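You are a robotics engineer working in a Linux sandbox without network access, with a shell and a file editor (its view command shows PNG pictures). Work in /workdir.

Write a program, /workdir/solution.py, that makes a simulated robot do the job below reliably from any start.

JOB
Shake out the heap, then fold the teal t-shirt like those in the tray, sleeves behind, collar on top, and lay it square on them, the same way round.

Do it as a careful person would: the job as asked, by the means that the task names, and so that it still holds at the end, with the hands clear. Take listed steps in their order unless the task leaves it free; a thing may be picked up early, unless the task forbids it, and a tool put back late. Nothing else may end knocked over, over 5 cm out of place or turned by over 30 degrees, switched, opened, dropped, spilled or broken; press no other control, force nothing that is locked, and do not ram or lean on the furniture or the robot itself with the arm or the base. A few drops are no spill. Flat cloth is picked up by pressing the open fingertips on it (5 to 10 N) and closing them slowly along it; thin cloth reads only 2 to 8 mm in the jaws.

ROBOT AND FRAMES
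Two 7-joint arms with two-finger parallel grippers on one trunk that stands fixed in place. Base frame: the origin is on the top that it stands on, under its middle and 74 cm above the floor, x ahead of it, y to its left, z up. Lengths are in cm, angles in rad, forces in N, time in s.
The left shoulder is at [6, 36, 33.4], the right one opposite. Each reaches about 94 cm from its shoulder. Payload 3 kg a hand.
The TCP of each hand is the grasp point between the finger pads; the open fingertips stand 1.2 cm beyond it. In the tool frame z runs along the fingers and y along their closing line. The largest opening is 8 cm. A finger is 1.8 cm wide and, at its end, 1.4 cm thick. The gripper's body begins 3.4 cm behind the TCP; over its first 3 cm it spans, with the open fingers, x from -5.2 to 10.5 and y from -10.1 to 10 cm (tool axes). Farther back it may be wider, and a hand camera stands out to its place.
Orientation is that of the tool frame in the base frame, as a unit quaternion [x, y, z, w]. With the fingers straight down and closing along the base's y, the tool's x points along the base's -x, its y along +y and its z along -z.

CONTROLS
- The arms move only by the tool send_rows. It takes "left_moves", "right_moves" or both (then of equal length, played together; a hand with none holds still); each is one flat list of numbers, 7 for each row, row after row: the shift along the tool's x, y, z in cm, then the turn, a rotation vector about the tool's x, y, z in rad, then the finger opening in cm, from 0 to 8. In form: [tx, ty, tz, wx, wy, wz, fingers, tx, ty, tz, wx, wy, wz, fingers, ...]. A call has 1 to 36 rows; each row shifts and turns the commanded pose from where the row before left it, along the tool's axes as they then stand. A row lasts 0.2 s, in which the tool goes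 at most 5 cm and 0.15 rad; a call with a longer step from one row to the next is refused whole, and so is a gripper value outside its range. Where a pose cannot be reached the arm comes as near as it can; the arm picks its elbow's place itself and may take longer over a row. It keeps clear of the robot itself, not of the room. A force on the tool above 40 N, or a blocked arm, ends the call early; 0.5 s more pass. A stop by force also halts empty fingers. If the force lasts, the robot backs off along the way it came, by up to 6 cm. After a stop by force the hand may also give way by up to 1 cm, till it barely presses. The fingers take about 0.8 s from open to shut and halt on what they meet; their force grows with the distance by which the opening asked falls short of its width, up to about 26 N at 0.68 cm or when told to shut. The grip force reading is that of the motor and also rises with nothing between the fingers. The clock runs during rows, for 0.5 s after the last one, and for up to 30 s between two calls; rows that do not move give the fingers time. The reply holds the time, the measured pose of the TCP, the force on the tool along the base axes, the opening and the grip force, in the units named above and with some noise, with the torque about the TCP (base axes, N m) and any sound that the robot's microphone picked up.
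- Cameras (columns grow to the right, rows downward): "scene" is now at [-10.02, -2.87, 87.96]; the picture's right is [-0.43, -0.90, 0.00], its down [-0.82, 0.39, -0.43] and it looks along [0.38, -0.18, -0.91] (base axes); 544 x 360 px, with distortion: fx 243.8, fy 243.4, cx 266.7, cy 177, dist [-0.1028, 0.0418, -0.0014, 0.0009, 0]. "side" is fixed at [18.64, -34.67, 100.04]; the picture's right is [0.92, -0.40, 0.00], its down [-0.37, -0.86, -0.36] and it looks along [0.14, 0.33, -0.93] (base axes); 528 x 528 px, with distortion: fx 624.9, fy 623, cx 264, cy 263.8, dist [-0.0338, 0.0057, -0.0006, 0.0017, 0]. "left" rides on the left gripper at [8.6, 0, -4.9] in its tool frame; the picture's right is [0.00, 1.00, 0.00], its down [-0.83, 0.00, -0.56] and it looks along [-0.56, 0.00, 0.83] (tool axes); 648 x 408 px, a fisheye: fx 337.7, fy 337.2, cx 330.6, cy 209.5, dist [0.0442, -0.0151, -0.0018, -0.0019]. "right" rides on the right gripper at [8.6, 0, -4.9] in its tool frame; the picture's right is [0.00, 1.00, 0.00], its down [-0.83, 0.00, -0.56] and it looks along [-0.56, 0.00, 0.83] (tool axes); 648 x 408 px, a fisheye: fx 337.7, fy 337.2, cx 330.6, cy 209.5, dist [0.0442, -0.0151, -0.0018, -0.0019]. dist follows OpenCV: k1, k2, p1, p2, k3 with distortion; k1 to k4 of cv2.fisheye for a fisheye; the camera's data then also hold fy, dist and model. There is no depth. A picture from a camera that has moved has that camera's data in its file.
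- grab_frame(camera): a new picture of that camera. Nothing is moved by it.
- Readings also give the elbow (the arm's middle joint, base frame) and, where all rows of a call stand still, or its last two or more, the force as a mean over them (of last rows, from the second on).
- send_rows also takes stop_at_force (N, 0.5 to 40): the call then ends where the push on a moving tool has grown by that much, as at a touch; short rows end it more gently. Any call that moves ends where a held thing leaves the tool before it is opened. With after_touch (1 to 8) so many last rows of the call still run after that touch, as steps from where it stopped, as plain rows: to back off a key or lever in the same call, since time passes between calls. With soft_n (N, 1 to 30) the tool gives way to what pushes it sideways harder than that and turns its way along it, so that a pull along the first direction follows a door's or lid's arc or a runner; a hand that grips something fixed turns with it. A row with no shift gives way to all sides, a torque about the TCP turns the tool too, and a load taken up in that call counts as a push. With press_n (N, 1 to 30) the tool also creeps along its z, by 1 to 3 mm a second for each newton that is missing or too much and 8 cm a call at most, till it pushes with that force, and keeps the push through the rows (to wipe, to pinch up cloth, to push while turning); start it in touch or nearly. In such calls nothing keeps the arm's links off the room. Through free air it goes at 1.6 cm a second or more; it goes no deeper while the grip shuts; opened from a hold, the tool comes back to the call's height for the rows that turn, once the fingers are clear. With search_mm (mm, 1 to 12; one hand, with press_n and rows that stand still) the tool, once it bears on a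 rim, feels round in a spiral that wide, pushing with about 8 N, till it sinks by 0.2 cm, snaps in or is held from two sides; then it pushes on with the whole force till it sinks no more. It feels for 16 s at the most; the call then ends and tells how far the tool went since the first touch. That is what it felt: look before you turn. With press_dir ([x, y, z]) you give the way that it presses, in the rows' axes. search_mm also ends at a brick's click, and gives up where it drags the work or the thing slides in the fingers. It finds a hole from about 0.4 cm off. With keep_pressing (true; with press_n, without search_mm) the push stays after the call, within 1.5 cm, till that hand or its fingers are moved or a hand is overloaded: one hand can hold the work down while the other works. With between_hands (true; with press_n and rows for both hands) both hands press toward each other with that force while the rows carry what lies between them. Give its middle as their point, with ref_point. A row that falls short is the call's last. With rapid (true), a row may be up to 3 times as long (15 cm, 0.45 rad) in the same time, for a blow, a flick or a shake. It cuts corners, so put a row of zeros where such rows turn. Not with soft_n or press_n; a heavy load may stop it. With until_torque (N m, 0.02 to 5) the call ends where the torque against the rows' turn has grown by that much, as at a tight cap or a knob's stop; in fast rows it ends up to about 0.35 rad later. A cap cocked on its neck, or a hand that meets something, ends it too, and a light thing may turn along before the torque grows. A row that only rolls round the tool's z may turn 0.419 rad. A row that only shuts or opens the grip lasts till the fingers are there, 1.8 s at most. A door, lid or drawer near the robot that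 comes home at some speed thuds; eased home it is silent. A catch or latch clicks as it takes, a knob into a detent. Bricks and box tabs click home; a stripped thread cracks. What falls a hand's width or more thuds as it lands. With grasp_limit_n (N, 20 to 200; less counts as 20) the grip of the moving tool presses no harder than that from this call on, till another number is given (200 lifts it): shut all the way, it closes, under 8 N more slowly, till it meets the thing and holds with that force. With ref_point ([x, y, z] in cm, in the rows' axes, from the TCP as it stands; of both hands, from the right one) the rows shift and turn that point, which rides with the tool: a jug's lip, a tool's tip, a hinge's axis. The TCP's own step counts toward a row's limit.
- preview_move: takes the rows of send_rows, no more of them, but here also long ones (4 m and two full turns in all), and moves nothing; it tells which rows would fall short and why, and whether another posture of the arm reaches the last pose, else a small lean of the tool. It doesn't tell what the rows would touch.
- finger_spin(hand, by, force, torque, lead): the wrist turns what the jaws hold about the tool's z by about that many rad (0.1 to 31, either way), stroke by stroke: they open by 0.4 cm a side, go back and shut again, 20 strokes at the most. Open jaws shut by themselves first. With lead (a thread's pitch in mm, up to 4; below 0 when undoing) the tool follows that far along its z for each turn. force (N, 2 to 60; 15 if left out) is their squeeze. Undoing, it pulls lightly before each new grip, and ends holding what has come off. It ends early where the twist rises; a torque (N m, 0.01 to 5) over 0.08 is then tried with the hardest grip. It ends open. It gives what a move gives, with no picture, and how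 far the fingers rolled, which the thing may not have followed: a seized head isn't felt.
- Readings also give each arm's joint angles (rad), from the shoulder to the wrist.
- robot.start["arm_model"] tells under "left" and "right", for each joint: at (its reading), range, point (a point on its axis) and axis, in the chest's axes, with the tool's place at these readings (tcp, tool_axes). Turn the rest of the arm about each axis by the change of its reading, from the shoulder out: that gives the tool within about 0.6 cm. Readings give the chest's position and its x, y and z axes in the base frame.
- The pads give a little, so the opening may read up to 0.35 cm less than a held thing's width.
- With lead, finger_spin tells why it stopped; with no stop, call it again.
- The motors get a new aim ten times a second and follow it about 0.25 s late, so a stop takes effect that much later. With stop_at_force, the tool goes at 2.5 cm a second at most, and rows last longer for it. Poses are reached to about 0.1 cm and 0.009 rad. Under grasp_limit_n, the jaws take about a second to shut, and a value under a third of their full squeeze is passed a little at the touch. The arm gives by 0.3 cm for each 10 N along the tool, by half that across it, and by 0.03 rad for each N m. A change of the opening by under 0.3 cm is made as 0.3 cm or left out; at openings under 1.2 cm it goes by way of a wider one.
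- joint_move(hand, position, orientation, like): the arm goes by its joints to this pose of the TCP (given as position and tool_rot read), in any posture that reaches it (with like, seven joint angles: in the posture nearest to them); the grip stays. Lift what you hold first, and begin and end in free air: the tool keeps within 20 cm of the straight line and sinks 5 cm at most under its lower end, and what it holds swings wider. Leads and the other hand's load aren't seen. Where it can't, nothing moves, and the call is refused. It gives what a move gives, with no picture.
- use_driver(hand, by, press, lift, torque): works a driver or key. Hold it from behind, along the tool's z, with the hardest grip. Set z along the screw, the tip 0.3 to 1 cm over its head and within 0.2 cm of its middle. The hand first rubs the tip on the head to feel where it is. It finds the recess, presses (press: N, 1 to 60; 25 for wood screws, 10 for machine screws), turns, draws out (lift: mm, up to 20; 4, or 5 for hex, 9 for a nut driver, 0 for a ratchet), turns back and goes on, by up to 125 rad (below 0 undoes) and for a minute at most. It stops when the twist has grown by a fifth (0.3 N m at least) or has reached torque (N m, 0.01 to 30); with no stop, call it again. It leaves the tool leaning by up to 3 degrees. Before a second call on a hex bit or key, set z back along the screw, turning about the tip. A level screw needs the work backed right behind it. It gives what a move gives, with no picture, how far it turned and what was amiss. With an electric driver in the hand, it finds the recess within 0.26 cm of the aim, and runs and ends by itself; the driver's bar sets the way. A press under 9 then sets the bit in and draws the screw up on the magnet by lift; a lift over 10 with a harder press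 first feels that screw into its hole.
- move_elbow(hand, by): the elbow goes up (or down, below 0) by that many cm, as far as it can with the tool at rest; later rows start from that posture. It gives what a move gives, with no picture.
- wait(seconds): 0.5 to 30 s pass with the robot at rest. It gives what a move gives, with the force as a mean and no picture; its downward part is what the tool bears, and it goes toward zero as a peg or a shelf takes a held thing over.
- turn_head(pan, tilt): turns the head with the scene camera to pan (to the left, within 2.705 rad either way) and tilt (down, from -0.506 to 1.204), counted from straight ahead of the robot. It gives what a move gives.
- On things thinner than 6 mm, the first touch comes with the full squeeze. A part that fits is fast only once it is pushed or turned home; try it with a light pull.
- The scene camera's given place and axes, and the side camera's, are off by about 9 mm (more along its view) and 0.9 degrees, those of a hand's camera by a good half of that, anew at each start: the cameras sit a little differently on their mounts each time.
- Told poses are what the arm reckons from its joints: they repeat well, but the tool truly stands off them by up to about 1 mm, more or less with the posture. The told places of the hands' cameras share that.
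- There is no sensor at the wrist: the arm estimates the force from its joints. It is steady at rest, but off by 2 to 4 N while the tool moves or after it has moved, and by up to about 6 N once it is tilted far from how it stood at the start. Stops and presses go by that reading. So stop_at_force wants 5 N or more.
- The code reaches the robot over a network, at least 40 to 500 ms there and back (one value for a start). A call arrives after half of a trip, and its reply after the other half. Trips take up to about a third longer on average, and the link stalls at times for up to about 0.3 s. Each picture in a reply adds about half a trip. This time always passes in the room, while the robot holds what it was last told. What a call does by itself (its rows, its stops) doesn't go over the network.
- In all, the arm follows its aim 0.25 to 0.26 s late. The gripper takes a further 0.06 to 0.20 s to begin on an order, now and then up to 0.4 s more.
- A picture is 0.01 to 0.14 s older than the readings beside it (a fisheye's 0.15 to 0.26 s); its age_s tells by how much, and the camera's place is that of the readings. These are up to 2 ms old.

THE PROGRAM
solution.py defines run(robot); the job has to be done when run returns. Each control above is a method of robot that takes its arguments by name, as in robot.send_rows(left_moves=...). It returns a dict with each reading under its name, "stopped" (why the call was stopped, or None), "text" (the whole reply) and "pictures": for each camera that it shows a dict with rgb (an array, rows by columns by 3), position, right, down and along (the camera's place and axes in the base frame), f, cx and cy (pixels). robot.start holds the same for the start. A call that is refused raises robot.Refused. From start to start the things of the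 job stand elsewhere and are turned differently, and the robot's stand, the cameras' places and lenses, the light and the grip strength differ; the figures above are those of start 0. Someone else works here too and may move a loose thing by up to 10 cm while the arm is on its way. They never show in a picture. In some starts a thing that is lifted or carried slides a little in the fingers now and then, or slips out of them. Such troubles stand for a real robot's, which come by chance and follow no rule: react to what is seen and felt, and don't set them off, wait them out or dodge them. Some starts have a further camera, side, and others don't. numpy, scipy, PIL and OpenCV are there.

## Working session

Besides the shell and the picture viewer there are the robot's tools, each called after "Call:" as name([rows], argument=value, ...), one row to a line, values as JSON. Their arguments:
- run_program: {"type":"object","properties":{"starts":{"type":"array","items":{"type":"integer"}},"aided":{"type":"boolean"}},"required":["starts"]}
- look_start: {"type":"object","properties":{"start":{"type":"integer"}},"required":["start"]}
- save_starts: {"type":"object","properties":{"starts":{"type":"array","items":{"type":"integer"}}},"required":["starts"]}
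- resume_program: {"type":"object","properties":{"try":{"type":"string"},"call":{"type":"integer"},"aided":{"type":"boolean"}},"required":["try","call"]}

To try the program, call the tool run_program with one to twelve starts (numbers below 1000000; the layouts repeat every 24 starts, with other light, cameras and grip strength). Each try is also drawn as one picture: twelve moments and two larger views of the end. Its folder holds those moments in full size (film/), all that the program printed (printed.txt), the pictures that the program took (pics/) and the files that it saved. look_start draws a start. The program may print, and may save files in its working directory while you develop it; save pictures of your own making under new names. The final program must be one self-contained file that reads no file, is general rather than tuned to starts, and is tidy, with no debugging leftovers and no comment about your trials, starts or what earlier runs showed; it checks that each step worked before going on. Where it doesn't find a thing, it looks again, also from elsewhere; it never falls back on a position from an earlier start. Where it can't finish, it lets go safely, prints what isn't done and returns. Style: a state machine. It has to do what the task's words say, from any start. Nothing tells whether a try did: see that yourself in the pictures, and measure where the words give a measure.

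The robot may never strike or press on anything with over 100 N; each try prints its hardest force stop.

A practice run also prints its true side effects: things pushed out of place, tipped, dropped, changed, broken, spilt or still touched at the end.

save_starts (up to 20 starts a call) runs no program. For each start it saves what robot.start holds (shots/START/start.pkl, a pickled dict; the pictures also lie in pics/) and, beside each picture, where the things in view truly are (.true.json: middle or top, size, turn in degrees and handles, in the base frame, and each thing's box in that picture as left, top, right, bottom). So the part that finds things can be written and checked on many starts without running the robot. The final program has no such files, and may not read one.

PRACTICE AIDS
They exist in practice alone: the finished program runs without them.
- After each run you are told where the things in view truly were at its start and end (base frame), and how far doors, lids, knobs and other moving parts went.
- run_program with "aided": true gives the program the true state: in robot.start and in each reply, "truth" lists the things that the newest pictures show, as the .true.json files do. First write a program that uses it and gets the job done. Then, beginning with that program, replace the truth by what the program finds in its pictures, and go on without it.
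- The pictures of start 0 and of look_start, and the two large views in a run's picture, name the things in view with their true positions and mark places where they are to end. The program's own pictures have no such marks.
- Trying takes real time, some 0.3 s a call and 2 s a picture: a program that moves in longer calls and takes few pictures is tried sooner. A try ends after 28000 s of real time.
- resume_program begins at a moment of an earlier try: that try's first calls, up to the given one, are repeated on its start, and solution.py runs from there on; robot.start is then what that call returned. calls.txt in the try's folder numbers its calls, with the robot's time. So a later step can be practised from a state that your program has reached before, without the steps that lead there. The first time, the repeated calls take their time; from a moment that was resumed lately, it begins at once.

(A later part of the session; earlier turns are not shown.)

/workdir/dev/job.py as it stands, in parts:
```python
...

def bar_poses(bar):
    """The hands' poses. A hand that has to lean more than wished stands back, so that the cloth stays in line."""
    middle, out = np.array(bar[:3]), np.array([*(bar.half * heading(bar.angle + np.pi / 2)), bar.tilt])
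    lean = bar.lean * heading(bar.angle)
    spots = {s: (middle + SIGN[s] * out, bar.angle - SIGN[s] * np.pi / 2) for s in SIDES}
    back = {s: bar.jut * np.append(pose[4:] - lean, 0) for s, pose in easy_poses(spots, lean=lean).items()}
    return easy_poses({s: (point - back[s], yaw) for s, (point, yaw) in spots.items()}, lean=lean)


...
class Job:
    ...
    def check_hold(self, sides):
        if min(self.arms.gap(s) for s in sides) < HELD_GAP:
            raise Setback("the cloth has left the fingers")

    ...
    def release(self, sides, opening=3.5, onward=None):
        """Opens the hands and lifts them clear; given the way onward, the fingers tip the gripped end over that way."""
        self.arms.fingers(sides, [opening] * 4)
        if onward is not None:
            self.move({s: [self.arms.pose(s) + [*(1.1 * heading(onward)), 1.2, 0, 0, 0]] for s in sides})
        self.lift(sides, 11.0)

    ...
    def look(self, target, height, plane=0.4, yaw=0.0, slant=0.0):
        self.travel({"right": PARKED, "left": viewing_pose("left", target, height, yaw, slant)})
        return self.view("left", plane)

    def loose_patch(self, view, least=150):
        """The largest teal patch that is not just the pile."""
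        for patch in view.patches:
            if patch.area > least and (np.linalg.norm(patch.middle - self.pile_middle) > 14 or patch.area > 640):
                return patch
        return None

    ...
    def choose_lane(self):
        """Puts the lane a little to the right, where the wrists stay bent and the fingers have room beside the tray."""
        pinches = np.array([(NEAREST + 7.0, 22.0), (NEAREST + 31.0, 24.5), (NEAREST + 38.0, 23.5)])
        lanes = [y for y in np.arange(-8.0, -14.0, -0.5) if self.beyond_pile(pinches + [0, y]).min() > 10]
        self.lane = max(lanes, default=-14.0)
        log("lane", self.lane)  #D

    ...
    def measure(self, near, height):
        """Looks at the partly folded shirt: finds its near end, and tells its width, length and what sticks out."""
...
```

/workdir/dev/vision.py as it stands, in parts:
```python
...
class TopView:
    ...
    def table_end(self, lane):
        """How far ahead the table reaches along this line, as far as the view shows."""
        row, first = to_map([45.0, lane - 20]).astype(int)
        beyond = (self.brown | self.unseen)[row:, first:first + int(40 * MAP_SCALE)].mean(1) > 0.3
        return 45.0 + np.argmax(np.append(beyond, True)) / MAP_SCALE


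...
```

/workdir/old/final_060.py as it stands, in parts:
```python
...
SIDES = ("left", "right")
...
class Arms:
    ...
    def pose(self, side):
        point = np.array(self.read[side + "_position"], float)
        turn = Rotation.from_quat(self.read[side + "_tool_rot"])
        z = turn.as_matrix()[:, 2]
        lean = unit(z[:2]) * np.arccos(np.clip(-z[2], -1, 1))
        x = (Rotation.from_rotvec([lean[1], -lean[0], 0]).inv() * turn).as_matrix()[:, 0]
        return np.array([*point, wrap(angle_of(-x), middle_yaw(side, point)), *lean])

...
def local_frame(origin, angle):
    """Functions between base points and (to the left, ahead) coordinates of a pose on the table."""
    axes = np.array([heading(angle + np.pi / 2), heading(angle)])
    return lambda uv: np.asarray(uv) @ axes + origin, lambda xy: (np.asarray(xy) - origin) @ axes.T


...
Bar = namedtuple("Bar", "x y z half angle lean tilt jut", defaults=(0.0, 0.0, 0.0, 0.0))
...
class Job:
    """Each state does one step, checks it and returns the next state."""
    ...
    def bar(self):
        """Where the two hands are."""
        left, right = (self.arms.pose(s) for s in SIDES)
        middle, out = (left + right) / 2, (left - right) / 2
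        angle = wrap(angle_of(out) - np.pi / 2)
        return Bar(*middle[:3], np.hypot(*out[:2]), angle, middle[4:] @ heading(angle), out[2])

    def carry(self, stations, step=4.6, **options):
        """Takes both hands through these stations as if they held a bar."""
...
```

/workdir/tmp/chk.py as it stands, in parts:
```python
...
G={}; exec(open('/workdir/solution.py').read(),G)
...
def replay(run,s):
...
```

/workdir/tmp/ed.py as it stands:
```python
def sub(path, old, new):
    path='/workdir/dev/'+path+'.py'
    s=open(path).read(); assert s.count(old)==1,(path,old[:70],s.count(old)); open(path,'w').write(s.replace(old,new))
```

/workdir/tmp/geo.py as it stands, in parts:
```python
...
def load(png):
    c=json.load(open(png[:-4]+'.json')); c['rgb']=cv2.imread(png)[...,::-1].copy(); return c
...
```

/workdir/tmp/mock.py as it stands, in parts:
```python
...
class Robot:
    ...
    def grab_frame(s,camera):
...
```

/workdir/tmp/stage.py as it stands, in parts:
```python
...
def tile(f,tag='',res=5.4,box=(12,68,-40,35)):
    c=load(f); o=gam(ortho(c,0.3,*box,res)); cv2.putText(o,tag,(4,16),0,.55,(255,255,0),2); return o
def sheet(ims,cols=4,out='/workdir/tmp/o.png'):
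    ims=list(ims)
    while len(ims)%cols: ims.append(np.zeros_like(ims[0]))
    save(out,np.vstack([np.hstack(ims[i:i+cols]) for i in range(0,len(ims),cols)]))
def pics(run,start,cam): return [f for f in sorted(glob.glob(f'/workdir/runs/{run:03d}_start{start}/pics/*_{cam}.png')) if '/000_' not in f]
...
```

View /workdir/tmp/o.png

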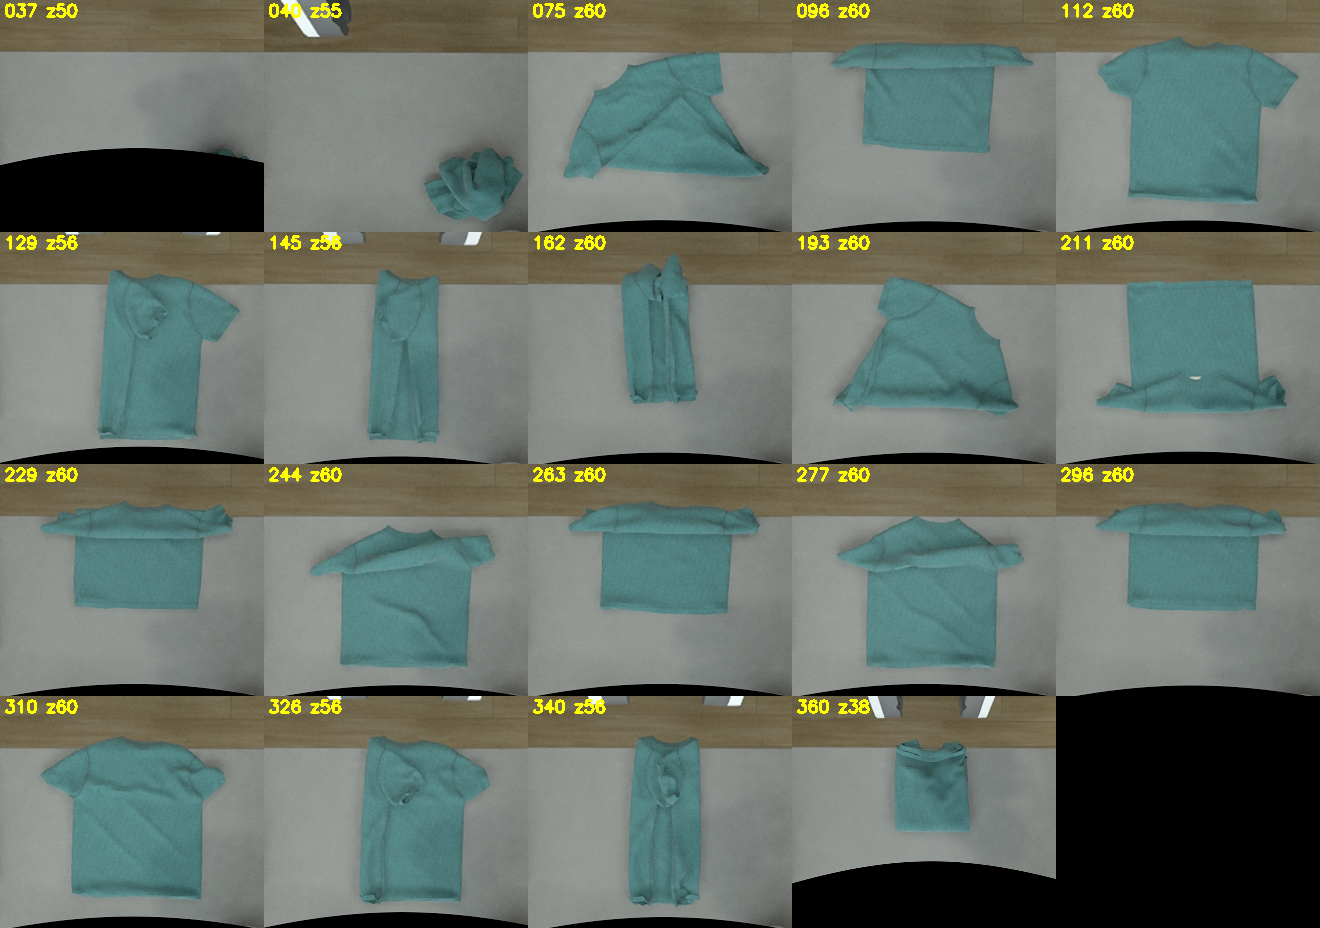

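```bash
cd /workdir; sed -n 115,134p runs/060_start284/calls.txt; echo; sed -n 292,312p runs/060_start284/calls.txt; ls runs/060_start284/pics | sed -n 1,400p | tr '\n' ' ' | grep -o "1[4-6][0-9]_[a-z]*.png" | tr '\n' ' '; cmp runs/060_start284/solution.py solution.py && echo same
```

```text
115 218.1 s joint_move
116 219.2 s wait
117 219.3 s grab_frame
118 223.0 s joint_move
119 226.3 s joint_move
120 226.3 s preview_move
121 229.6 s send_rows
122 234.1 s send_rows
123 235.4 s send_rows
124 239.4 s send_rows
125 240.5 s send_rows
126 245.7 s send_rows
127 247.1 s send_rows
128 249.0 s send_rows
129 251.3 s joint_move
130 254.5 s joint_move
131 255.6 s wait
132 255.7 s grab_frame
133 259.0 s joint_move
134 259.1 s preview_move

292 590.3 s joint_move
293 591.4 s wait
294 591.5 s grab_frame
295 595.3 s joint_move
296 598.4 s joint_move
297 598.5 s preview_move
298 601.9 s send_rows
299 606.4 s send_rows
300 608.0 s send_rows
301 613.3 s send_rows
302 617.3 s send_rows
303 618.7 s send_rows
304 619.5 s send_rows
305 620.8 s send_rows
306 623.7 s joint_move
307 626.3 s joint_move
308 627.4 s wait
309 627.5 s grab_frame
310 630.7 s joint_move
311 631.8 s wait
312 631.9 s grab_frame
145_left.png 162_left.png same
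```

```bash
cd /workdir; cmp solution.py old/final_060.py && cat > solution.py <<'E'
def run(robot):
    print(robot.start["text"])
    print(robot.start["stopped"])
    robot.grab_frame(camera="scene")
E
```

```text
(no output)
```

Call:
resume_program(try="060_start284", call=124)

```text
start 284: the program ran to its end; ended at 240 s after 1 calls; force stops 0; side effects: shop tee is still touched; picture: runs/061_start284/film.png
truly, at the start (base frame, cm): teal t-shirt middle [24.4, -27.0, 3.2], its own corners (two of the hem, then the upper outer ends) [[31.9, -29.8, 0.1], [24.9, -27.6, 0.1], [23.9, -16.0, 0.1], [26.3, -36.3, 0.1]], the middle of its top edge [17.7, -21.5, 0.5], 20% lying open
truly, at the end (base frame, cm): teal t-shirt middle [35.8, -9.1, 3.6], its own corners (two of the hem, then the upper outer ends) [[20.4, -13.7, 15.1], [20.5, -3.9, 15.2], [43.3, -14.3, 1.7], [44.7, -3.1, 3.1]], the middle of its top edge [54.6, -9.9, 0.2], 39% lying open
clock: 239.4
left_position: [21.4, -2.58, 14.02]
left_tool_rot: [0.704, 0.689, -0.12, 0.121]
left_contact_force: [0.9, 0.5, -0.6]
left_torque: [-0.31, 0.17, -0.06]
left_finger_gap: 0.41
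left_finger_force: 27.2
left_joint angles: [0.257, -0.024, 1.08, 2.765, 1.068, 0.115, -1.3]
left_elbow: [7.09, 28.2, 65.09]
right_position: [21.03, -15.19, 14.01]
right_tool_rot: [-0.685, 0.701, 0.138, -0.143]
right_contact_force: [0.7, 0.1, -1.1]
right_torque: [-0.13, 0.09, -0.22]
right_finger_gap: 0.48
right_finger_force: 27.1
right_joint angles: [-0.035, -0.497, 0.949, 2.932, 0.82, 1.033, -1.372]
right_elbow: [-4.6, -28.9, 63.49]
left joints allow a turn about the tool's z of: [2.269, -3.491]
right joints allow a turn about the tool's z of: [2.443, -2.443]
chest position: [0.0, 0.0, 33.41]
chest axes: [[1.0, 0.0, -0.0001], [0.0, 1.0, 0.0], [0.0001, 0.0, 1.0]]
head pan, tilt: [-0.583, 1.107]
None
```

```bash
cd /workdir; cp old/final_060.py solution.py; ls -d runs/061*; cat runs/061*/printed.txt; ls runs/061*/pics | tail -5
```

```text
runs/061_start284
clock: 239.4
left_position: [21.4, -2.58, 14.02]
left_tool_rot: [0.704, 0.689, -0.12, 0.121]
left_contact_force: [0.9, 0.5, -0.6]
left_torque: [-0.31, 0.17, -0.06]
left_finger_gap: 0.41
left_finger_force: 27.2
left_joint angles: [0.257, -0.024, 1.08, 2.765, 1.068, 0.115, -1.3]
left_elbow: [7.09, 28.2, 65.09]
right_position: [21.03, -15.19, 14.01]
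right_tool_rot: [-0.685, 0.701, 0.138, -0.143]
right_contact_force: [0.7, 0.1, -1.1]
right_torque: [-0.13, 0.09, -0.22]
right_finger_gap: 0.48
right_finger_force: 27.1
right_joint angles: [-0.035, -0.497, 0.949, 2.932, 0.82, 1.033, -1.372]
right_elbow: [-4.6, -28.9, 63.49]
left joints allow a turn about the tool's z of: [2.269, -3.491]
right joints allow a turn about the tool's z of: [2.443, -2.443]
chest position: [0.0, 0.0, 33.41]
chest axes: [[1.0, 0.0, -0.0001], [0.0, 1.0, 0.0], [0.0001, 0.0, 1.0]]
head pan, tilt: [-0.583, 1.107]
None
155_scene.json
155_scene.png
```

```bash
cd /workdir; cmp solution.py old/final_060.py && echo "solution.py is the version tried in run 060"; cmp solution.py runs/060_start284/solution.py && echo same; ls runs | tail -3; cat tmp/chk.py; cat build.sh
```

```text
solution.py is the version tried in run 060
same
060_start282
060_start284
061_start284
import sys
from stage import *
G={}; exec(open('/workdir/solution.py').read(),G)
class R: start={s+'_finger_gap':8 for s in ('left','right')}
def replay(run,s):
    C=[load(f) for f in pics(run,s,'left')]; J=G['Job'](R)
    i=[k for k,c in enumerate(C) if abs(c['position'][2]-24)<.4][0]
    J.measure_pile(J.pile_patch(G['TopView'](C[i-1],3.3,J.mount))); S=[]
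    for c in C[i:i+5]:
        V=G['TopView'](c,4.0,J.mount); p=min([q for q in V.patches if q.motif_area>8],key=lambda q:np.linalg.norm(q.motif.mean(0)-J.pile_print),default=None)
        if p is not None and np.linalg.norm(p.motif.mean(0)-J.pile_print)<4.5: S.append(G['sighting'](V,p))
    J.mount,mark=G['calibrate'](S,np.array([*J.pile_print,4.0])); J.pile_top=mark[2]
    res=G['reprojection'](S,mark,J.mount)
    k=[c for c in C if abs(c['position'][2]-38)<.4 and c['position'][1]>20][-1]
    J.measure_pile(J.pile_patch(G['TopView'](k,J.pile_top-.7,J.mount)))
    return J,C,len(S),res
if __name__=='__main__':
  for run in map(int,sys.argv[1:]):
    for d in sorted(glob.glob(f'/workdir/runs/{run:03d}_start*')):
        s=d.split('start')[1]; J,C,n,res=replay(run,s); sg=[]
        for c in [c for c in C if abs(c['position'][2]-42)<.4 and c['position'][1]>10][-2:]:
            V=G['TopView'](c,J.pile_top+1.5,J.mount); p=min(V.patches,key=lambda p:np.linalg.norm(p.middle-J.pile_middle)); sg.append(G['sighting'](V,p))
        mark=G['least_squares'](lambda q:G['reprojection'](sg,q,J.mount),[*J.pile_print,J.pile_top]).x
        tl=G['local_frame'](J.pile_middle,J.pile_angle)[1]; aside,along=tl(mark[:2])-tl(J.pile_print)
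        print(run,s,f'n {n} res {np.abs(res).max():.1f} top {J.pile_top:.2f} size {np.round(J.pile_size,1)} rise {mark[2]-J.pile_top:.2f} aside {aside:.1f} along {along:.1f} overhang {J.beyond_pile(p.outline).max():.1f} collar {aside-10*(G["print_axis"](p,J.print_angle)-J.print_angle):.1f} area {p.area:.0f}')
#!/bin/bash
cd /workdir
if [ "$1" = final ]; then cat dev/motion.py dev/vision.py dev/job.py | grep -v '#D$' > solution.py
else cat dev/motion.py dev/vision.py dev/job.py dev/dbg.py > solution.py; fi
python3 -m py_compile solution.py && wc -l solution.py
```

```bash
cd /workdir/tmp; python3 - <<'E'
from chk import *
J,C,n,res=replay(60,'284')
P=pics(60,'284','left')
get=lambda k:load([f for f in P if f.split('/')[-1].startswith(k)][0])
J.choose_lane(); J.edge=G['TopView'](get('037'),0.0,J.mount).table_end(J.lane)
V=G['TopView'](get('145'),0.4,J.mount); p=J.loose_patch(V)
J.find_shirt=lambda *a:p; J.axis=(np.array([20.,-9.]),-0.03)
print(J.measure(None,None), J.axis, J.edge, J.lane, J.pile_size, J.collar_hangs)
E
```

```text
(np.float64(16.5240014704002), np.float64(41.861054193976024), np.float64(0.6429705053086288)) (array([18.98796177, -8.82283534]), np.float64(-0.025991195743281903)) 58.0 -8.0 [np.float64(17.67775955754763), np.float64(21.686096603436994)] True
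```

```bash
cd /workdir; python3 - <<'E'
s=open('old/final_060.py').read()
s=s[:s.index('def run(robot):')]
s+='''
def run(robot):
    job = Job(robot); job.lane=-8.0
    job.arms.opening={s:0.0 for s in SIDES}
    send=robot.send_rows
    class W:
        start=robot.start; Refused=robot.Refused
        def send_rows(self,**k):
            r=send(**k); print("ROWS",len(k["left_moves"])//7); print(r["text"]); print("STOPPED",r["stopped"]); return r
        def __getattr__(self,n): return getattr(robot,n)
    job.arms.robot=W()
    origin,angle=np.array([18.988,-8.823]),-0.026
    to_base=local_frame(origin,angle)[0]; half=16.524/2-1.9; end=40.2; drawn=5.0
    arc = [(0.35, 13, 0), (0.57, 13.5, -0.1), (0.8, 10, -0.3), (1.0, 5.6, -0.4)]
    landing = np.array([-0.35, end])
    print(job.bar(), [np.round(job.arms.pose(s),2) for s in SIDES])
    try:
        job.carry([Bar(*to_base(a * landing - [0, drawn]), z, half, angle, lean) for a, z, lean in arc], 3.0, rest=1)
    except Setback as e: print("SETBACK",e)
'''
open('solution.py','w').write(s)
E
```

```text
(no output)
```

Call:
resume_program(try="060_start284", call=124)

```text
start 284: the program ran to its end; ended at 241 s after 1 calls; force stops 0; side effects: shop tee is still touched; picture: runs/062_start284/film.png
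truly, at the start (base frame, cm): teal t-shirt middle [24.4, -27.0, 3.2], its own corners (two of the hem, then the upper outer ends) [[31.9, -29.8, 0.1], [24.9, -27.6, 0.1], [23.9, -16.0, 0.1], [26.3, -36.3, 0.1]], the middle of its top edge [17.7, -21.5, 0.5], 20% lying open
truly, at the end (base frame, cm): teal t-shirt middle [36.2, -9.1, 3.3], its own corners (two of the hem, then the upper outer ends) [[22.6, -14.0, 14.8], [22.0, -3.9, 15.1], [43.3, -14.3, 1.7], [44.7, -3.1, 3.1]], the middle of its top edge [54.6, -9.9, 0.2], 38% lying open
Bar(x=np.float64(21.215), y=np.float64(-8.885), z=np.float64(14.015), half=np.float64(6.307713531859227), angle=-0.029333376060379557, lean=np.float64(-0.19603080912796245), tilt=np.float64(0.004999999999999893), jut=0.0) [array([21.4 , -2.58, 14.02, -1.59, -0.  , -0.34]), array([ 21.03, -15.19,  14.01,   1.55,  -0.4 ,  -0.  ])]
ROWS 16
clock: 240.5
left_position: [22.89, -2.57, 13.88]
left_tool_rot: [0.706, 0.689, -0.144, 0.082]
left_contact_force: [0.6, 1.5, 0.3]
left_torque: [-0.29, -0.06, 0.03]
left_finger_gap: 0.41
left_finger_force: 27.0
left_joint angles: [0.201, -0.016, 1.03, 2.73, 0.962, 0.25, -1.281]
left_elbow: [8.3, 28.31, 65.1]
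left hand out of reach, approached as far as the arm can: row 2 (row 2: the arm would meet the other arm; short by 0.8 cm and 0.052 rad)
right_position: [23.34, -15.42, 13.66]
right_tool_rot: [-0.684, 0.708, 0.139, -0.107]
right_contact_force: [1.6, 1.0, -1.2]
right_torque: [-0.18, 0.29, 0.07]
right_finger_gap: 0.48
right_finger_force: 26.9
right_joint angles: [-0.089, -0.468, 0.955, 2.929, 0.843, 0.951, -1.429]
right_elbow: [-3.31, -28.4, 63.8]
left joints allow a turn about the tool's z of: [2.269, -3.316]
right joints allow a turn about the tool's z of: [1.745, -2.443]
chest position: [0.0, 0.0, 33.41]
chest axes: [[1.0, 0.0, 0.0], [0.0, 1.0, 0.0], [0.0, 0.0, 1.0]]
head pan, tilt: [-0.583, 1.107]
STOPPED None
SETBACK a pose was out of reach
```

```bash
cd /workdir; cp solution.py old/probe_062.py; cp old/final_060.py solution.py; cat runs/062*/calls.txt | tail -3
```

```text
123 235.4 s send_rows
124 239.4 s send_rows
125 240.5 s send_rows
```

```bash
cd /workdir; python3 - <<'E'
s=open('old/probe_062.py').read()
s=s.replace("job.carry([Bar(*to_base(a * landing","job.carry([Bar(*to_base([0,2.2]),14.0,half,angle)]+[Bar(*to_base(a * landing")
s=s.replace('''    except Setback as e: print("SETBACK",e)
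''','''        job.check_hold(SIDES); job.release(SIDES,3.5,angle); job.look(np.array([48.,-9.]),38.0)
    except Setback as e: print("SETBACK",e)
''').replace('print(r["text"])','print([l for l in r["text"].splitlines() if "reach" in l or "position" in l])')
open('solution.py','w').write(s)
G={}; exec(s,G); import numpy as np
for lean in (0,-.196):
  for x in (21.2,23.5,26,28):
    p=G['bar_poses'](G['Bar'](x,-8.9,13.8,6.36,-.026,lean)); print(lean,x,[np.round(p[k][4:],2) for k in p])
E
```

```text
0 21.2 [array([ 0.  , -0.35]), array([-0.4,  0. ])]
0 23.5 [array([ 0.  , -0.35]), array([-0.3,  0. ])]
0 26 [array([ 0.  , -0.25]), array([-0.25,  0.1 ])]
0 28 [array([ 0. , -0.2]), array([-0.2 ,  0.15])]
-0.196 21.2 [array([-0.2, -0.3]), array([-0.45,  0.05])]
-0.196 23.5 [array([-0.2 , -0.25]), array([-0.4,  0.1])]
-0.196 26 [array([-0.2, -0.2]), array([-0.3 ,  0.15])]
-0.196 28 [array([-0.2, -0.2]), array([-0.2 ,  0.15])]
```

Call:
resume_program(try="060_start284", call=124)

```text
start 284: the program ran to its end; ended at 253 s after 8 calls; force stops 0; side effects: none; picture: runs/063_start284/film.png
truly, at the start (base frame, cm): teal t-shirt middle [24.4, -27.0, 3.2], its own corners (two of the hem, then the upper outer ends) [[31.9, -29.8, 0.1], [24.9, -27.6, 0.1], [23.9, -16.0, 0.1], [26.3, -36.3, 0.1]], the middle of its top edge [17.7, -21.5, 0.5], 20% lying open
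truly, at the end (base frame, cm): teal t-shirt middle [46.7, -9.2, 1.3], its own corners (two of the hem, then the upper outer ends) [[59.0, -13.9, -1.5], [58.7, -4.6, -1.6], [44.8, -14.3, 1.5], [46.8, -2.2, 1.8]], the middle of its top edge [56.0, -9.9, 0.2], 26% lying open
Bar(x=np.float64(21.215), y=np.float64(-8.885), z=np.float64(14.015), half=np.float64(6.307713531859227), angle=-0.029333376060379557, lean=np.float64(-0.19603080912796245), tilt=np.float64(0.004999999999999893), jut=0.0) [array([21.4 , -2.58, 14.02, -1.59, -0.  , -0.34]), array([ 21.03, -15.19,  14.01,   1.55,  -0.4 ,  -0.  ])]
ROWS 16
['left_position: [54.34, -3.65, 5.76]', 'right_position: [54.03, -16.58, 5.51]', 'chest position: [0.01, 0.0, 33.41]']
STOPPED None
ROWS 4
['left_position: [54.35, -3.65, 5.76]', 'right_position: [54.01, -16.59, 5.52]', 'chest position: [0.0, 0.0, 33.41]']
STOPPED None
ROWS 1
['left_position: [55.47, -3.74, 6.95]', 'right_position: [55.08, -16.56, 6.67]', 'chest position: [0.0, 0.0, 33.41]']
STOPPED None
ROWS 3
['left_position: [55.47, -3.73, 17.95]', 'right_position: [55.05, -16.52, 17.75]', 'chest position: [0.0, 0.0, 33.41]']
STOPPED None
```

```bash
cd /workdir; cp solution.py old/probe_063.py; cp old/final_060.py solution.py; ls runs/063*/pics
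```

```text
164_left.json
164_left.png
```

```bash
cd /workdir/tmp; python3 - <<'E'
from stage import *
a=[f for f in pics(60,'284','left') if '/360_' in f][0]
sheet([tile('/workdir/runs/063_start284/pics/164_left.png','probe',14,(30,66,-26,8)),tile(a,'284 second pass',14,(30,66,-26,8))],2)
E
```

```text
(no output)
```

View /workdir/tmp/o.png

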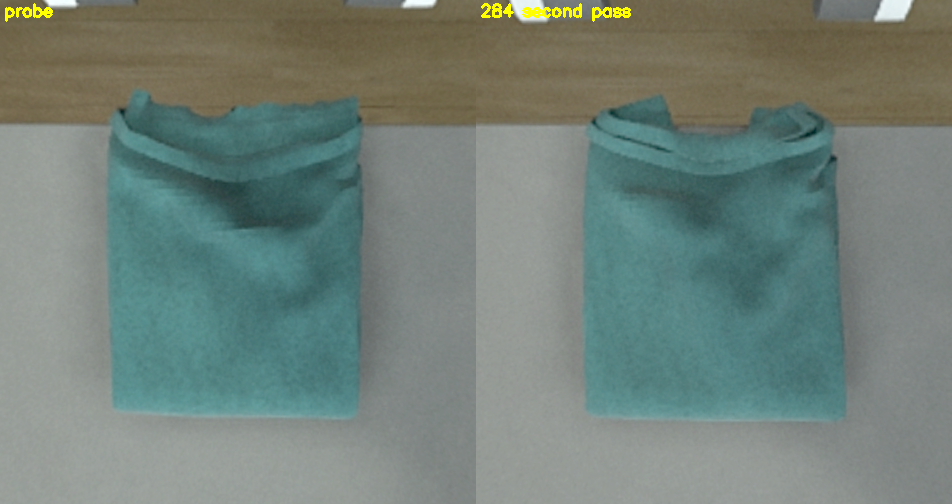

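```bash
cd /workdir; ./build.sh final; cmp solution.py old/final_060.py && cp dev/job.py old/job_060.py; cd tmp; python3 - <<'E'
from ed import sub
sub('job','''        self.carry([Bar(*to_base([0, start[0]]), start[1], half, angle)], 1.0)
        arc = [(0.35, 13, 0), (0.57, 13.5, -0.1), (0.8, 10, -0.3), (1.0, 5.6, -0.4)]
        landing = np.array([-0.35, end])
        self.carry([Bar(*to_base(a * landing - [0, drawn]), z, half, angle, lean) for a, z, lean in arc], 3.0, rest=1)
''','''        lifted = Bar(*to_base([0, start[0]]), start[1], half, angle)
        self.carry([lifted], 1.0)
        arc = [(0.35, 13, 0), (0.57, 13.5, -0.1), (0.8, 10, -0.3), (1.0, 5.6, -0.4)]
        landing = np.array([-0.35, end])
        stations = [Bar(*to_base(a * landing - [0, drawn]), z, half, angle, lean) for a, z, lean in arc]
        self.carry([lifted] + stations, 3.0, rest=1)
''')
E
cd ..; ./build.sh; python3 tmp/mock.py | tail -5; ./build.sh final; diff old/final_060.py solution.py; awk 'length>120' solution.py | wc -l; grep -n "open(\|#D\|truth\|imwrite" solution.py; cp solution.py old/final_064.py
```

```text
1129 solution.py
1182 solution.py
[pinched] t=333.2 real=4 L [23.76, 1.62, 2.6, -1.57, 0.0, -0.3] gap=0.4 F=[0.0, 0.0, 0.0] E=[19.0, 26.0, 62.0] R [23.84, -14.2, 2.6, 1.58, 0.0, -0.05] gap=0.4 F=[0.0, 0.0, 0.0] E=[-4.0, -33.0, 64.0]
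[landed] t=341.1 real=4 L [57.26, 1.42, 5.6, -1.57, -0.4, -0.15] gap=0.4 F=[0.0, 0.0, 0.0] E=[19.0, 26.0, 62.0] R [57.34, -14.39, 5.6, 1.58, -0.4, 0.1] gap=0.4 F=[0.0, 0.0, 0.0] E=[-4.0, -33.0, 64.0]
[STATE withdraw] t=344.8 real=4 L [58.36, 1.43, 17.8, -1.57, -0.4, -0.15] gap=3.5 F=[0.0, 0.0, 0.0] E=[19.0, 26.0, 62.0] R [58.44, -14.39, 17.8, 1.58, -0.4, 0.1] gap=3.5 F=[0.0, 0.0, 0.0] E=[-4.0, -33.0, 64.0]

3.6735951900482178
1131 solution.py
1011c1011,1012
<         self.carry([Bar(*to_base([0, start[0]]), start[1], half, angle)], 1.0)
---
>         lifted = Bar(*to_base([0, start[0]]), start[1], half, angle)
>         self.carry([lifted], 1.0)
1014c1015,1016
<         self.carry([Bar(*to_base(a * landing - [0, drawn]), z, half, angle, lean) for a, z, lean in arc], 3.0, rest=1)
---
>         stations = [Bar(*to_base(a * landing - [0, drawn]), z, half, angle, lean) for a, z, lean in arc]
>         self.carry([lifted] + stations, 3.0, rest=1)
0
```

Call:
run_program(starts=[308,270,274,275,277,278,279,280,281,283,285,286])

```text
start 308: the program ran to its end; ended at 310 s after 166 calls; force stops 2, the hardest at 40 N; side effects: none; picture: runs/064_start308/film.png
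truly, at the start (base frame, cm): teal t-shirt middle [24.4, -27.0, 3.2], its own corners (two of the hem, then the upper outer ends) [[31.9, -29.8, 0.1], [24.9, -27.6, 0.1], [23.9, -16.0, 0.1], [26.3, -36.3, 0.1]], the middle of its top edge [17.7, -21.5, 0.5], 20% lying open
truly, at the end (base frame, cm): teal t-shirt middle [40.1, 41.1, 6.1], its own corners (two of the hem, then the upper outer ends) [[28.4, 34.3, 6.1], [31.1, 45.3, 6.0], [37.2, 37.0, 5.8], [39.6, 47.1, 5.4]], the middle of its top edge [29.4, 40.5, 5.2], 25% lying open; folded teal t-shirt middle [38.5, 40.7, 3.5], turned 96.0 degrees; folded teal t-shirt middle [37.3, 39.9, 1.4], turned 93.0 degrees; t-shirt tray middle [38.1, 40.2, 1.2], turned 94.0 degrees

start 270: the program ran to its end; ended at 440 s after 196 calls; force stops 3, the hardest at 40 N; side effects: none; picture: runs/064_start270/film.png
truly, at the start (base frame, cm): teal t-shirt middle [33.2, -32.2, 3.2], its own corners (two of the hem, then the upper outer ends) [[40.8, -29.9, 0.1], [34.0, -32.4, 0.1], [26.1, -23.8, 0.1], [40.4, -38.3, 0.1]], the middle of its top edge [24.5, -31.9, 0.5], 20% lying open
truly, at the end (base frame, cm): teal t-shirt middle [49.1, 36.1, 6.0], its own corners (two of the hem, then the upper outer ends) [[39.6, 29.7, 5.1], [39.8, 40.2, 5.4], [48.1, 31.1, 6.7], [47.0, 40.6, 5.8]], the middle of its top edge [37.7, 34.5, 4.7], 26% lying open; folded teal t-shirt middle [47.6, 35.8, 3.5], turned 96.0 degrees; folded teal t-shirt middle [46.5, 35.0, 1.4], turned 93.0 degrees; t-shirt tray middle [47.2, 35.3, 1.2], turned 95.0 degrees

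start 274: the program ran to its end; ended at 318 s after 170 calls; force stops 4, the hardest at 40 N; side effects: none; picture: runs/064_start274/film.png
truly, at the start (base frame, cm): teal t-shirt middle [29.0, -28.7, 3.2], its own corners (two of the hem, then the upper outer ends) [[36.7, -30.6, 0.1], [29.6, -29.2, 0.1], [27.3, -17.8, 0.1], [32.0, -37.7, 0.1]], the middle of its top edge [21.7, -24.0, 0.5], 20% lying open
truly, at the end (base frame, cm): teal t-shirt middle [44.2, 40.4, 6.0], its own corners (two of the hem, then the upper outer ends) [[34.1, 34.6, 5.0], [35.4, 44.8, 5.1], [42.0, 36.0, 7.1], [40.9, 45.9, 6.4]], the middle of its top edge [33.0, 39.0, 4.7], 27% lying open; folded teal t-shirt middle [43.6, 40.4, 3.5], turned 97.0 degrees; folded teal t-shirt middle [42.4, 39.4, 1.4], turned 95.0 degrees; t-shirt tray middle [43.1, 39.8, 1.2], turned 96.0 degrees

start 275: the program ran to its end; ended at 363 s after 181 calls; force stops 0; side effects: none; picture: runs/064_start275/film.png
truly, at the start (base frame, cm): teal t-shirt middle [28.3, -22.7, 3.2], its own corners (two of the hem, then the upper outer ends) [[36.0, -24.6, 0.1], [28.9, -23.2, 0.1], [26.5, -11.8, 0.1], [31.3, -31.7, 0.1]], the middle of its top edge [21.0, -18.0, 0.5], 21% lying open
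truly, at the end (base frame, cm): teal t-shirt middle [49.1, 33.1, 6.0], its own corners (two of the hem, then the upper outer ends) [[38.1, 29.8, 5.1], [41.4, 38.3, 5.0], [46.4, 29.1, 6.8], [45.5, 37.1, 6.6]], the middle of its top edge [38.0, 34.1, 4.7], 27% lying open; folded teal t-shirt middle [48.0, 33.7, 3.5], turned 83.0 degrees; folded teal t-shirt middle [47.0, 34.1, 1.4], turned 80.0 degrees; t-shirt tray middle [47.4, 33.3, 1.2], turned 82.0 degrees

start 277: the program ran to its end; ended at 297 s after 160 calls; force stops 0; side effects: none; picture: runs/064_start277/film.png
truly, at the start (base frame, cm): teal t-shirt middle [31.6, -21.0, 3.2], its own corners (two of the hem, then the upper outer ends) [[39.0, -17.9, 0.1], [32.4, -21.1, 0.1], [23.7, -13.3, 0.1], [39.4, -26.4, 0.1]], the middle of its top edge [23.0, -21.6, 0.5], 21% lying open
truly, at the end (base frame, cm): teal t-shirt middle [47.8, 39.6, 5.9], its own corners (two of the hem, then the upper outer ends) [[36.6, 34.8, 5.9], [37.3, 45.8, 5.3], [46.2, 36.3, 5.8], [47.6, 44.2, 6.0]], the middle of its top edge [37.0, 39.3, 5.4], 26% lying open; folded teal t-shirt middle [45.7, 40.0, 3.5], turned 93.0 degrees; folded teal t-shirt middle [44.6, 39.4, 1.4], turned 90.0 degrees; t-shirt tray middle [45.2, 39.5, 1.2], turned 92.0 degrees

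start 278: the program ran to its end; ended at 307 s after 164 calls; force stops 0; side effects: none; picture: runs/064_start278/film.png
truly, at the start (base frame, cm): teal t-shirt middle [32.4, -32.2, 3.2], its own corners (two of the hem, then the upper outer ends) [[40.0, -29.8, 0.1], [33.2, -32.4, 0.1], [25.3, -23.8, 0.1], [39.6, -38.3, 0.1]], the middle of its top edge [23.7, -32.0, 0.5], 21% lying open; folded teal t-shirt middle [51.1, 33.9, 3.5], turned 96.0 degrees; folded teal t-shirt middle [49.9, 33.0, 1.4], turned 94.0 degrees
truly, at the end (base frame, cm): teal t-shirt middle [52.6, 33.8, 5.8], its own corners (two of the hem, then the upper outer ends) [[43.1, 25.9, 5.2], [41.3, 40.0, 5.8], [51.6, 29.2, 6.7], [48.8, 36.3, 5.1]], the middle of its top edge [41.8, 32.2, 5.0], 28% lying open; folded teal t-shirt middle [51.1, 33.9, 3.5], turned 96.0 degrees; folded teal t-shirt middle [49.9, 33.0, 1.4], turned 94.0 degrees; t-shirt tray middle [50.6, 33.4, 1.2], turned 95.0 degrees

start 279: the program ran to its end; ended at 385 s after 191 calls; force stops 0; side effects: none; picture: runs/064_start279/film.png
truly, at the start (base frame, cm): teal t-shirt middle [30.5, -32.7, 3.2], its own corners (two of the hem, then the upper outer ends) [[38.1, -30.5, 0.1], [31.3, -32.9, 0.1], [23.5, -24.2, 0.1], [37.6, -38.9, 0.1]], the middle of its top edge [21.8, -32.3, 0.5], 21% lying open
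truly, at the end (base frame, cm): teal t-shirt middle [52.5, 36.4, 5.9], its own corners (two of the hem, then the upper outer ends) [[43.4, 29.6, 5.5], [41.0, 40.2, 5.4], [52.1, 32.4, 6.6], [49.3, 40.7, 5.5]], the middle of its top edge [41.5, 34.7, 5.1], 27% lying open; folded teal t-shirt middle [50.5, 36.2, 3.5], turned 99.0 degrees; folded teal t-shirt middle [49.4, 35.1, 1.4], turned 97.0 degrees; t-shirt tray middle [50.1, 35.7, 1.2], turned 98.0 degrees

start 280: the program ran to its end; ended at 316 s after 165 calls; force stops 0; side effects: none; picture: runs/064_start280/film.png
truly, at the start (base frame, cm): teal t-shirt middle [26.0, -34.4, 3.2], its own corners (two of the hem, then the upper outer ends) [[33.9, -35.4, 0.1], [26.6, -34.8, 0.1], [23.0, -23.7, 0.1], [30.0, -42.9, 0.1]], the middle of its top edge [18.2, -30.5, 0.5], 20% lying open
truly, at the end (base frame, cm): teal t-shirt middle [51.4, 34.5, 5.8], its own corners (two of the hem, then the upper outer ends) [[40.4, 29.5, 5.5], [39.6, 39.2, 5.8], [51.0, 30.8, 6.5], [50.0, 38.2, 5.5]], the middle of its top edge [40.3, 36.4, 5.6], 27% lying open; folded teal t-shirt middle [49.8, 35.1, 3.5], turned 88.0 degrees; folded teal t-shirt middle [48.8, 35.1, 1.4], turned 85.0 degrees; t-shirt tray middle [49.3, 34.7, 1.2], turned 86.0 degrees

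start 281: the program ran to its end; ended at 360 s after 159 calls; force stops 0; side effects: none; picture: runs/064_start281/film.png
truly, at the start (base frame, cm): teal t-shirt middle [35.2, -27.6, 3.2], its own corners (two of the hem, then the upper outer ends) [[42.9, -25.7, 0.1], [35.9, -27.8, 0.1], [28.5, -18.8, 0.1], [42.0, -34.1, 0.1]], the middle of its top edge [26.5, -26.9, 0.5], 21% lying open
truly, at the end (base frame, cm): teal t-shirt middle [49.2, 35.9, 5.8], its own corners (two of the hem, then the upper outer ends) [[37.9, 30.5, 5.5], [38.7, 39.7, 5.7], [48.7, 32.0, 6.9], [46.4, 41.1, 5.5]], the middle of its top edge [38.8, 33.3, 5.4], 27% lying open; folded teal t-shirt middle [46.8, 35.9, 3.5], turned 98.0 degrees; folded teal t-shirt middle [45.6, 34.9, 1.4], turned 96.0 degrees; t-shirt tray middle [46.3, 35.4, 1.2], turned 97.0 degrees

start 283: the program ran to its end; ended at 331 s after 165 calls; force stops 1, the hardest at 40 N; side effects: none; picture: runs/064_start283/film.png
truly, at the start (base frame, cm): teal t-shirt middle [25.7, -31.2, 3.2], its own corners (two of the hem, then the upper outer ends) [[33.2, -33.7, 0.1], [26.2, -31.7, 0.1], [24.7, -20.2, 0.1], [27.9, -40.3, 0.1]], the middle of its top edge [18.7, -25.9, 0.5], 21% lying open
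truly, at the end (base frame, cm): teal t-shirt middle [51.6, 34.0, 6.0], its own corners (two of the hem, then the upper outer ends) [[42.0, 29.8, 5.5], [41.8, 38.3, 5.0], [50.5, 29.3, 6.4], [51.3, 35.1, 5.4]], the middle of its top edge [40.7, 32.8, 4.8], 25% lying open; folded teal t-shirt middle [50.0, 33.9, 3.5], turned 94.0 degrees; folded teal t-shirt middle [48.8, 33.3, 1.4], turned 91.0 degrees; t-shirt tray middle [49.5, 33.5, 1.2], turned 93.0 degrees

start 285: the program ran to its end; ended at 311 s after 160 calls; force stops 1, the hardest at 40 N; side effects: none; picture: runs/064_start285/film.png
truly, at the start (base frame, cm): teal t-shirt middle [20.7, -18.4, 3.2], its own corners (two of the hem, then the upper outer ends) [[28.6, -17.7, 0.1], [21.4, -18.8, 0.1], [15.4, -8.8, 0.1], [26.5, -25.9, 0.1]], the middle of its top edge [12.3, -16.5, 0.5], 21% lying open
truly, at the end (base frame, cm): teal t-shirt middle [43.6, 38.5, 5.8], its own corners (two of the hem, then the upper outer ends) [[33.9, 32.1, 6.0], [33.2, 47.3, 5.5], [41.1, 35.6, 6.5], [40.5, 41.9, 5.0]], the middle of its top edge [32.9, 40.2, 4.8], 27% lying open; folded teal t-shirt middle [41.9, 39.4, 3.5], turned 83.0 degrees; folded teal t-shirt middle [40.9, 39.8, 1.4], turned 80.0 degrees; t-shirt tray middle [41.3, 39.0, 1.2], turned 82.0 degrees

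start 286: the program ran to its end; ended at 308 s after 164 calls; force stops 0; side effects: none; picture: runs/064_start286/film.png
truly, at the start (base frame, cm): teal t-shirt middle [34.1, -31.0, 3.2], its own corners (two of the hem, then the upper outer ends) [[41.9, -29.4, 0.1], [34.8, -31.2, 0.1], [27.9, -21.9, 0.1], [40.6, -37.8, 0.1]], the middle of its top edge [25.5, -29.9, 0.5], 20% lying open
truly, at the end (base frame, cm): teal t-shirt middle [51.1, 35.1, 6.0], its own corners (two of the hem, then the upper outer ends) [[39.1, 29.6, 5.4], [42.0, 43.1, 5.6], [48.9, 30.3, 6.6], [49.9, 39.7, 6.1]], the middle of its top edge [40.6, 35.3, 5.0], 26% lying open; folded teal t-shirt middle [49.6, 35.2, 3.5], turned 87.0 degrees; folded teal t-shirt middle [48.6, 35.2, 1.4], turned 85.0 degrees; t-shirt tray middle [49.0, 34.8, 1.2], turned 86.0 degrees
```

```bash
cd /workdir/tmp; cat > truth/064.txt <<'E'
308 38.5 40.7 96 40.1 41.1 29.4 40.5 28.4 34.3 31.1 45.3
270 47.6 35.8 96 49.1 36.1 37.7 34.5 39.6 29.7 39.8 40.2
274 43.6 40.4 97 44.2 40.4 33.0 39.0 34.1 34.6 35.4 44.8
275 48.0 33.7 83 49.1 33.1 38.0 34.1 38.1 29.8 41.4 38.3
277 45.7 40.0 93 47.8 39.6 37.0 39.3 36.6 34.8 37.3 45.8
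278 51.1 33.9 96 52.6 33.8 41.8 32.2 43.1 25.9 41.3 40.0
279 50.5 36.2 99 52.5 36.4 41.5 34.7 43.4 29.6 41.0 40.2
280 49.8 35.1 88 51.4 34.5 40.3 36.4 40.4 29.5 39.6 39.2
281 46.8 35.9 98 49.2 35.9 38.8 33.3 37.9 30.5 38.7 39.7
283 50.0 33.9 94 51.6 34.0 40.7 32.8 42.0 29.8 41.8 38.3
285 41.9 39.4 83 43.6 38.5 32.9 40.2 33.9 32.1 33.2 47.3
286 49.6 35.2 87 51.1 35.1 40.6 35.3 39.1 29.6 42.0 43.1
E
python3 top2.py 064; for d in ../runs/064_start*; do echo $d $(wc -c < $d/printed.txt); done; cmp ../solution.py ../runs/064_start286/solution.py && echo same
```

```text
308 centre [0.2, 1.6] neck [0.8, -9.1] hems [-5.3, -10.7] [5.3, -6.9] outline [ -8.7 -10.6] [ 9.3 11.6] pile top 3.7
270 centre [0.1, 1.5] neck [-0.3, -10.0] hems [-5.2, -8.6] [5.2, -7.3] outline [ -8.9 -11.1] [ 9.2 11.6] pile top 3.6
274 centre [-0.1, 0.6] neck [-0.1, -10.7] hems [-4.6, -10.1] [5.4, -7.6] outline [ -9.1 -11.6] [ 9.5 10.7] pile top 3.8
275 centre [-0.5, 1.2] neck [-0.8, -10.0] hems [-5.1, -9.4] [3.8, -7.1] outline [-10.3 -11.1] [ 8.9 11.4] pile top 3.8
277 centre [-0.5, 2.1] neck [-0.2, -8.7] hems [-4.7, -9.4] [6.2, -8.1] outline [ -9.3 -10. ] [ 9.8 12.1] pile top 3.8
278 centre [-0.3, 1.5] neck [-0.7, -9.4] hems [-7.1, -8.8] [7.1, -9.1] outline [-10.8 -10.6] [ 9.9 11.2] pile top 3.8
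279 centre [-0.1, 2.0] neck [-0.1, -9.1] hems [-5.4, -8.0] [5.4, -8.8] outline [ -9.7 -10.2] [10.2 12.2] pile top 4.1
280 centre [-0.5, 1.6] neck [1.0, -9.5] hems [-5.9, -9.2] [3.7, -10.3] outline [ -9.9 -10.6] [ 8.8 10.7] pile top 3.6
281 centre [-0.3, 2.4] neck [-1.5, -8.3] hems [-4.1, -9.6] [4.9, -7.5] outline [ -9.7 -10.1] [10.3 12.4] pile top 3.9
283 centre [-0.0, 1.6] neck [-0.4, -9.4] hems [-3.5, -8.3] [5.0, -7.9] outline [ -9.3 -10.3] [ 9.7 11.9] pile top 4.1
285 centre [-0.7, 1.8] neck [-0.3, -9.0] hems [-8.2, -7.1] [6.8, -9.6] outline [-10.9 -10.5] [ 9.  11.9] pile top 3.8
286 centre [-0.0, 1.5] neck [-0.4, -9.0] hems [-6.1, -10.2] [7.5, -8.0] outline [-10.1 -10.1] [ 9.4 11.1] pile top 3.8
../runs/064_start270 0
../runs/064_start274 0
../runs/064_start275 0
../runs/064_start277 0
../runs/064_start278 0
../runs/064_start279 0
../runs/064_start280 0
../runs/064_start281 0
../runs/064_start283 0
../runs/064_start285 0
../runs/064_start286 0
../runs/064_start308 0
same
```

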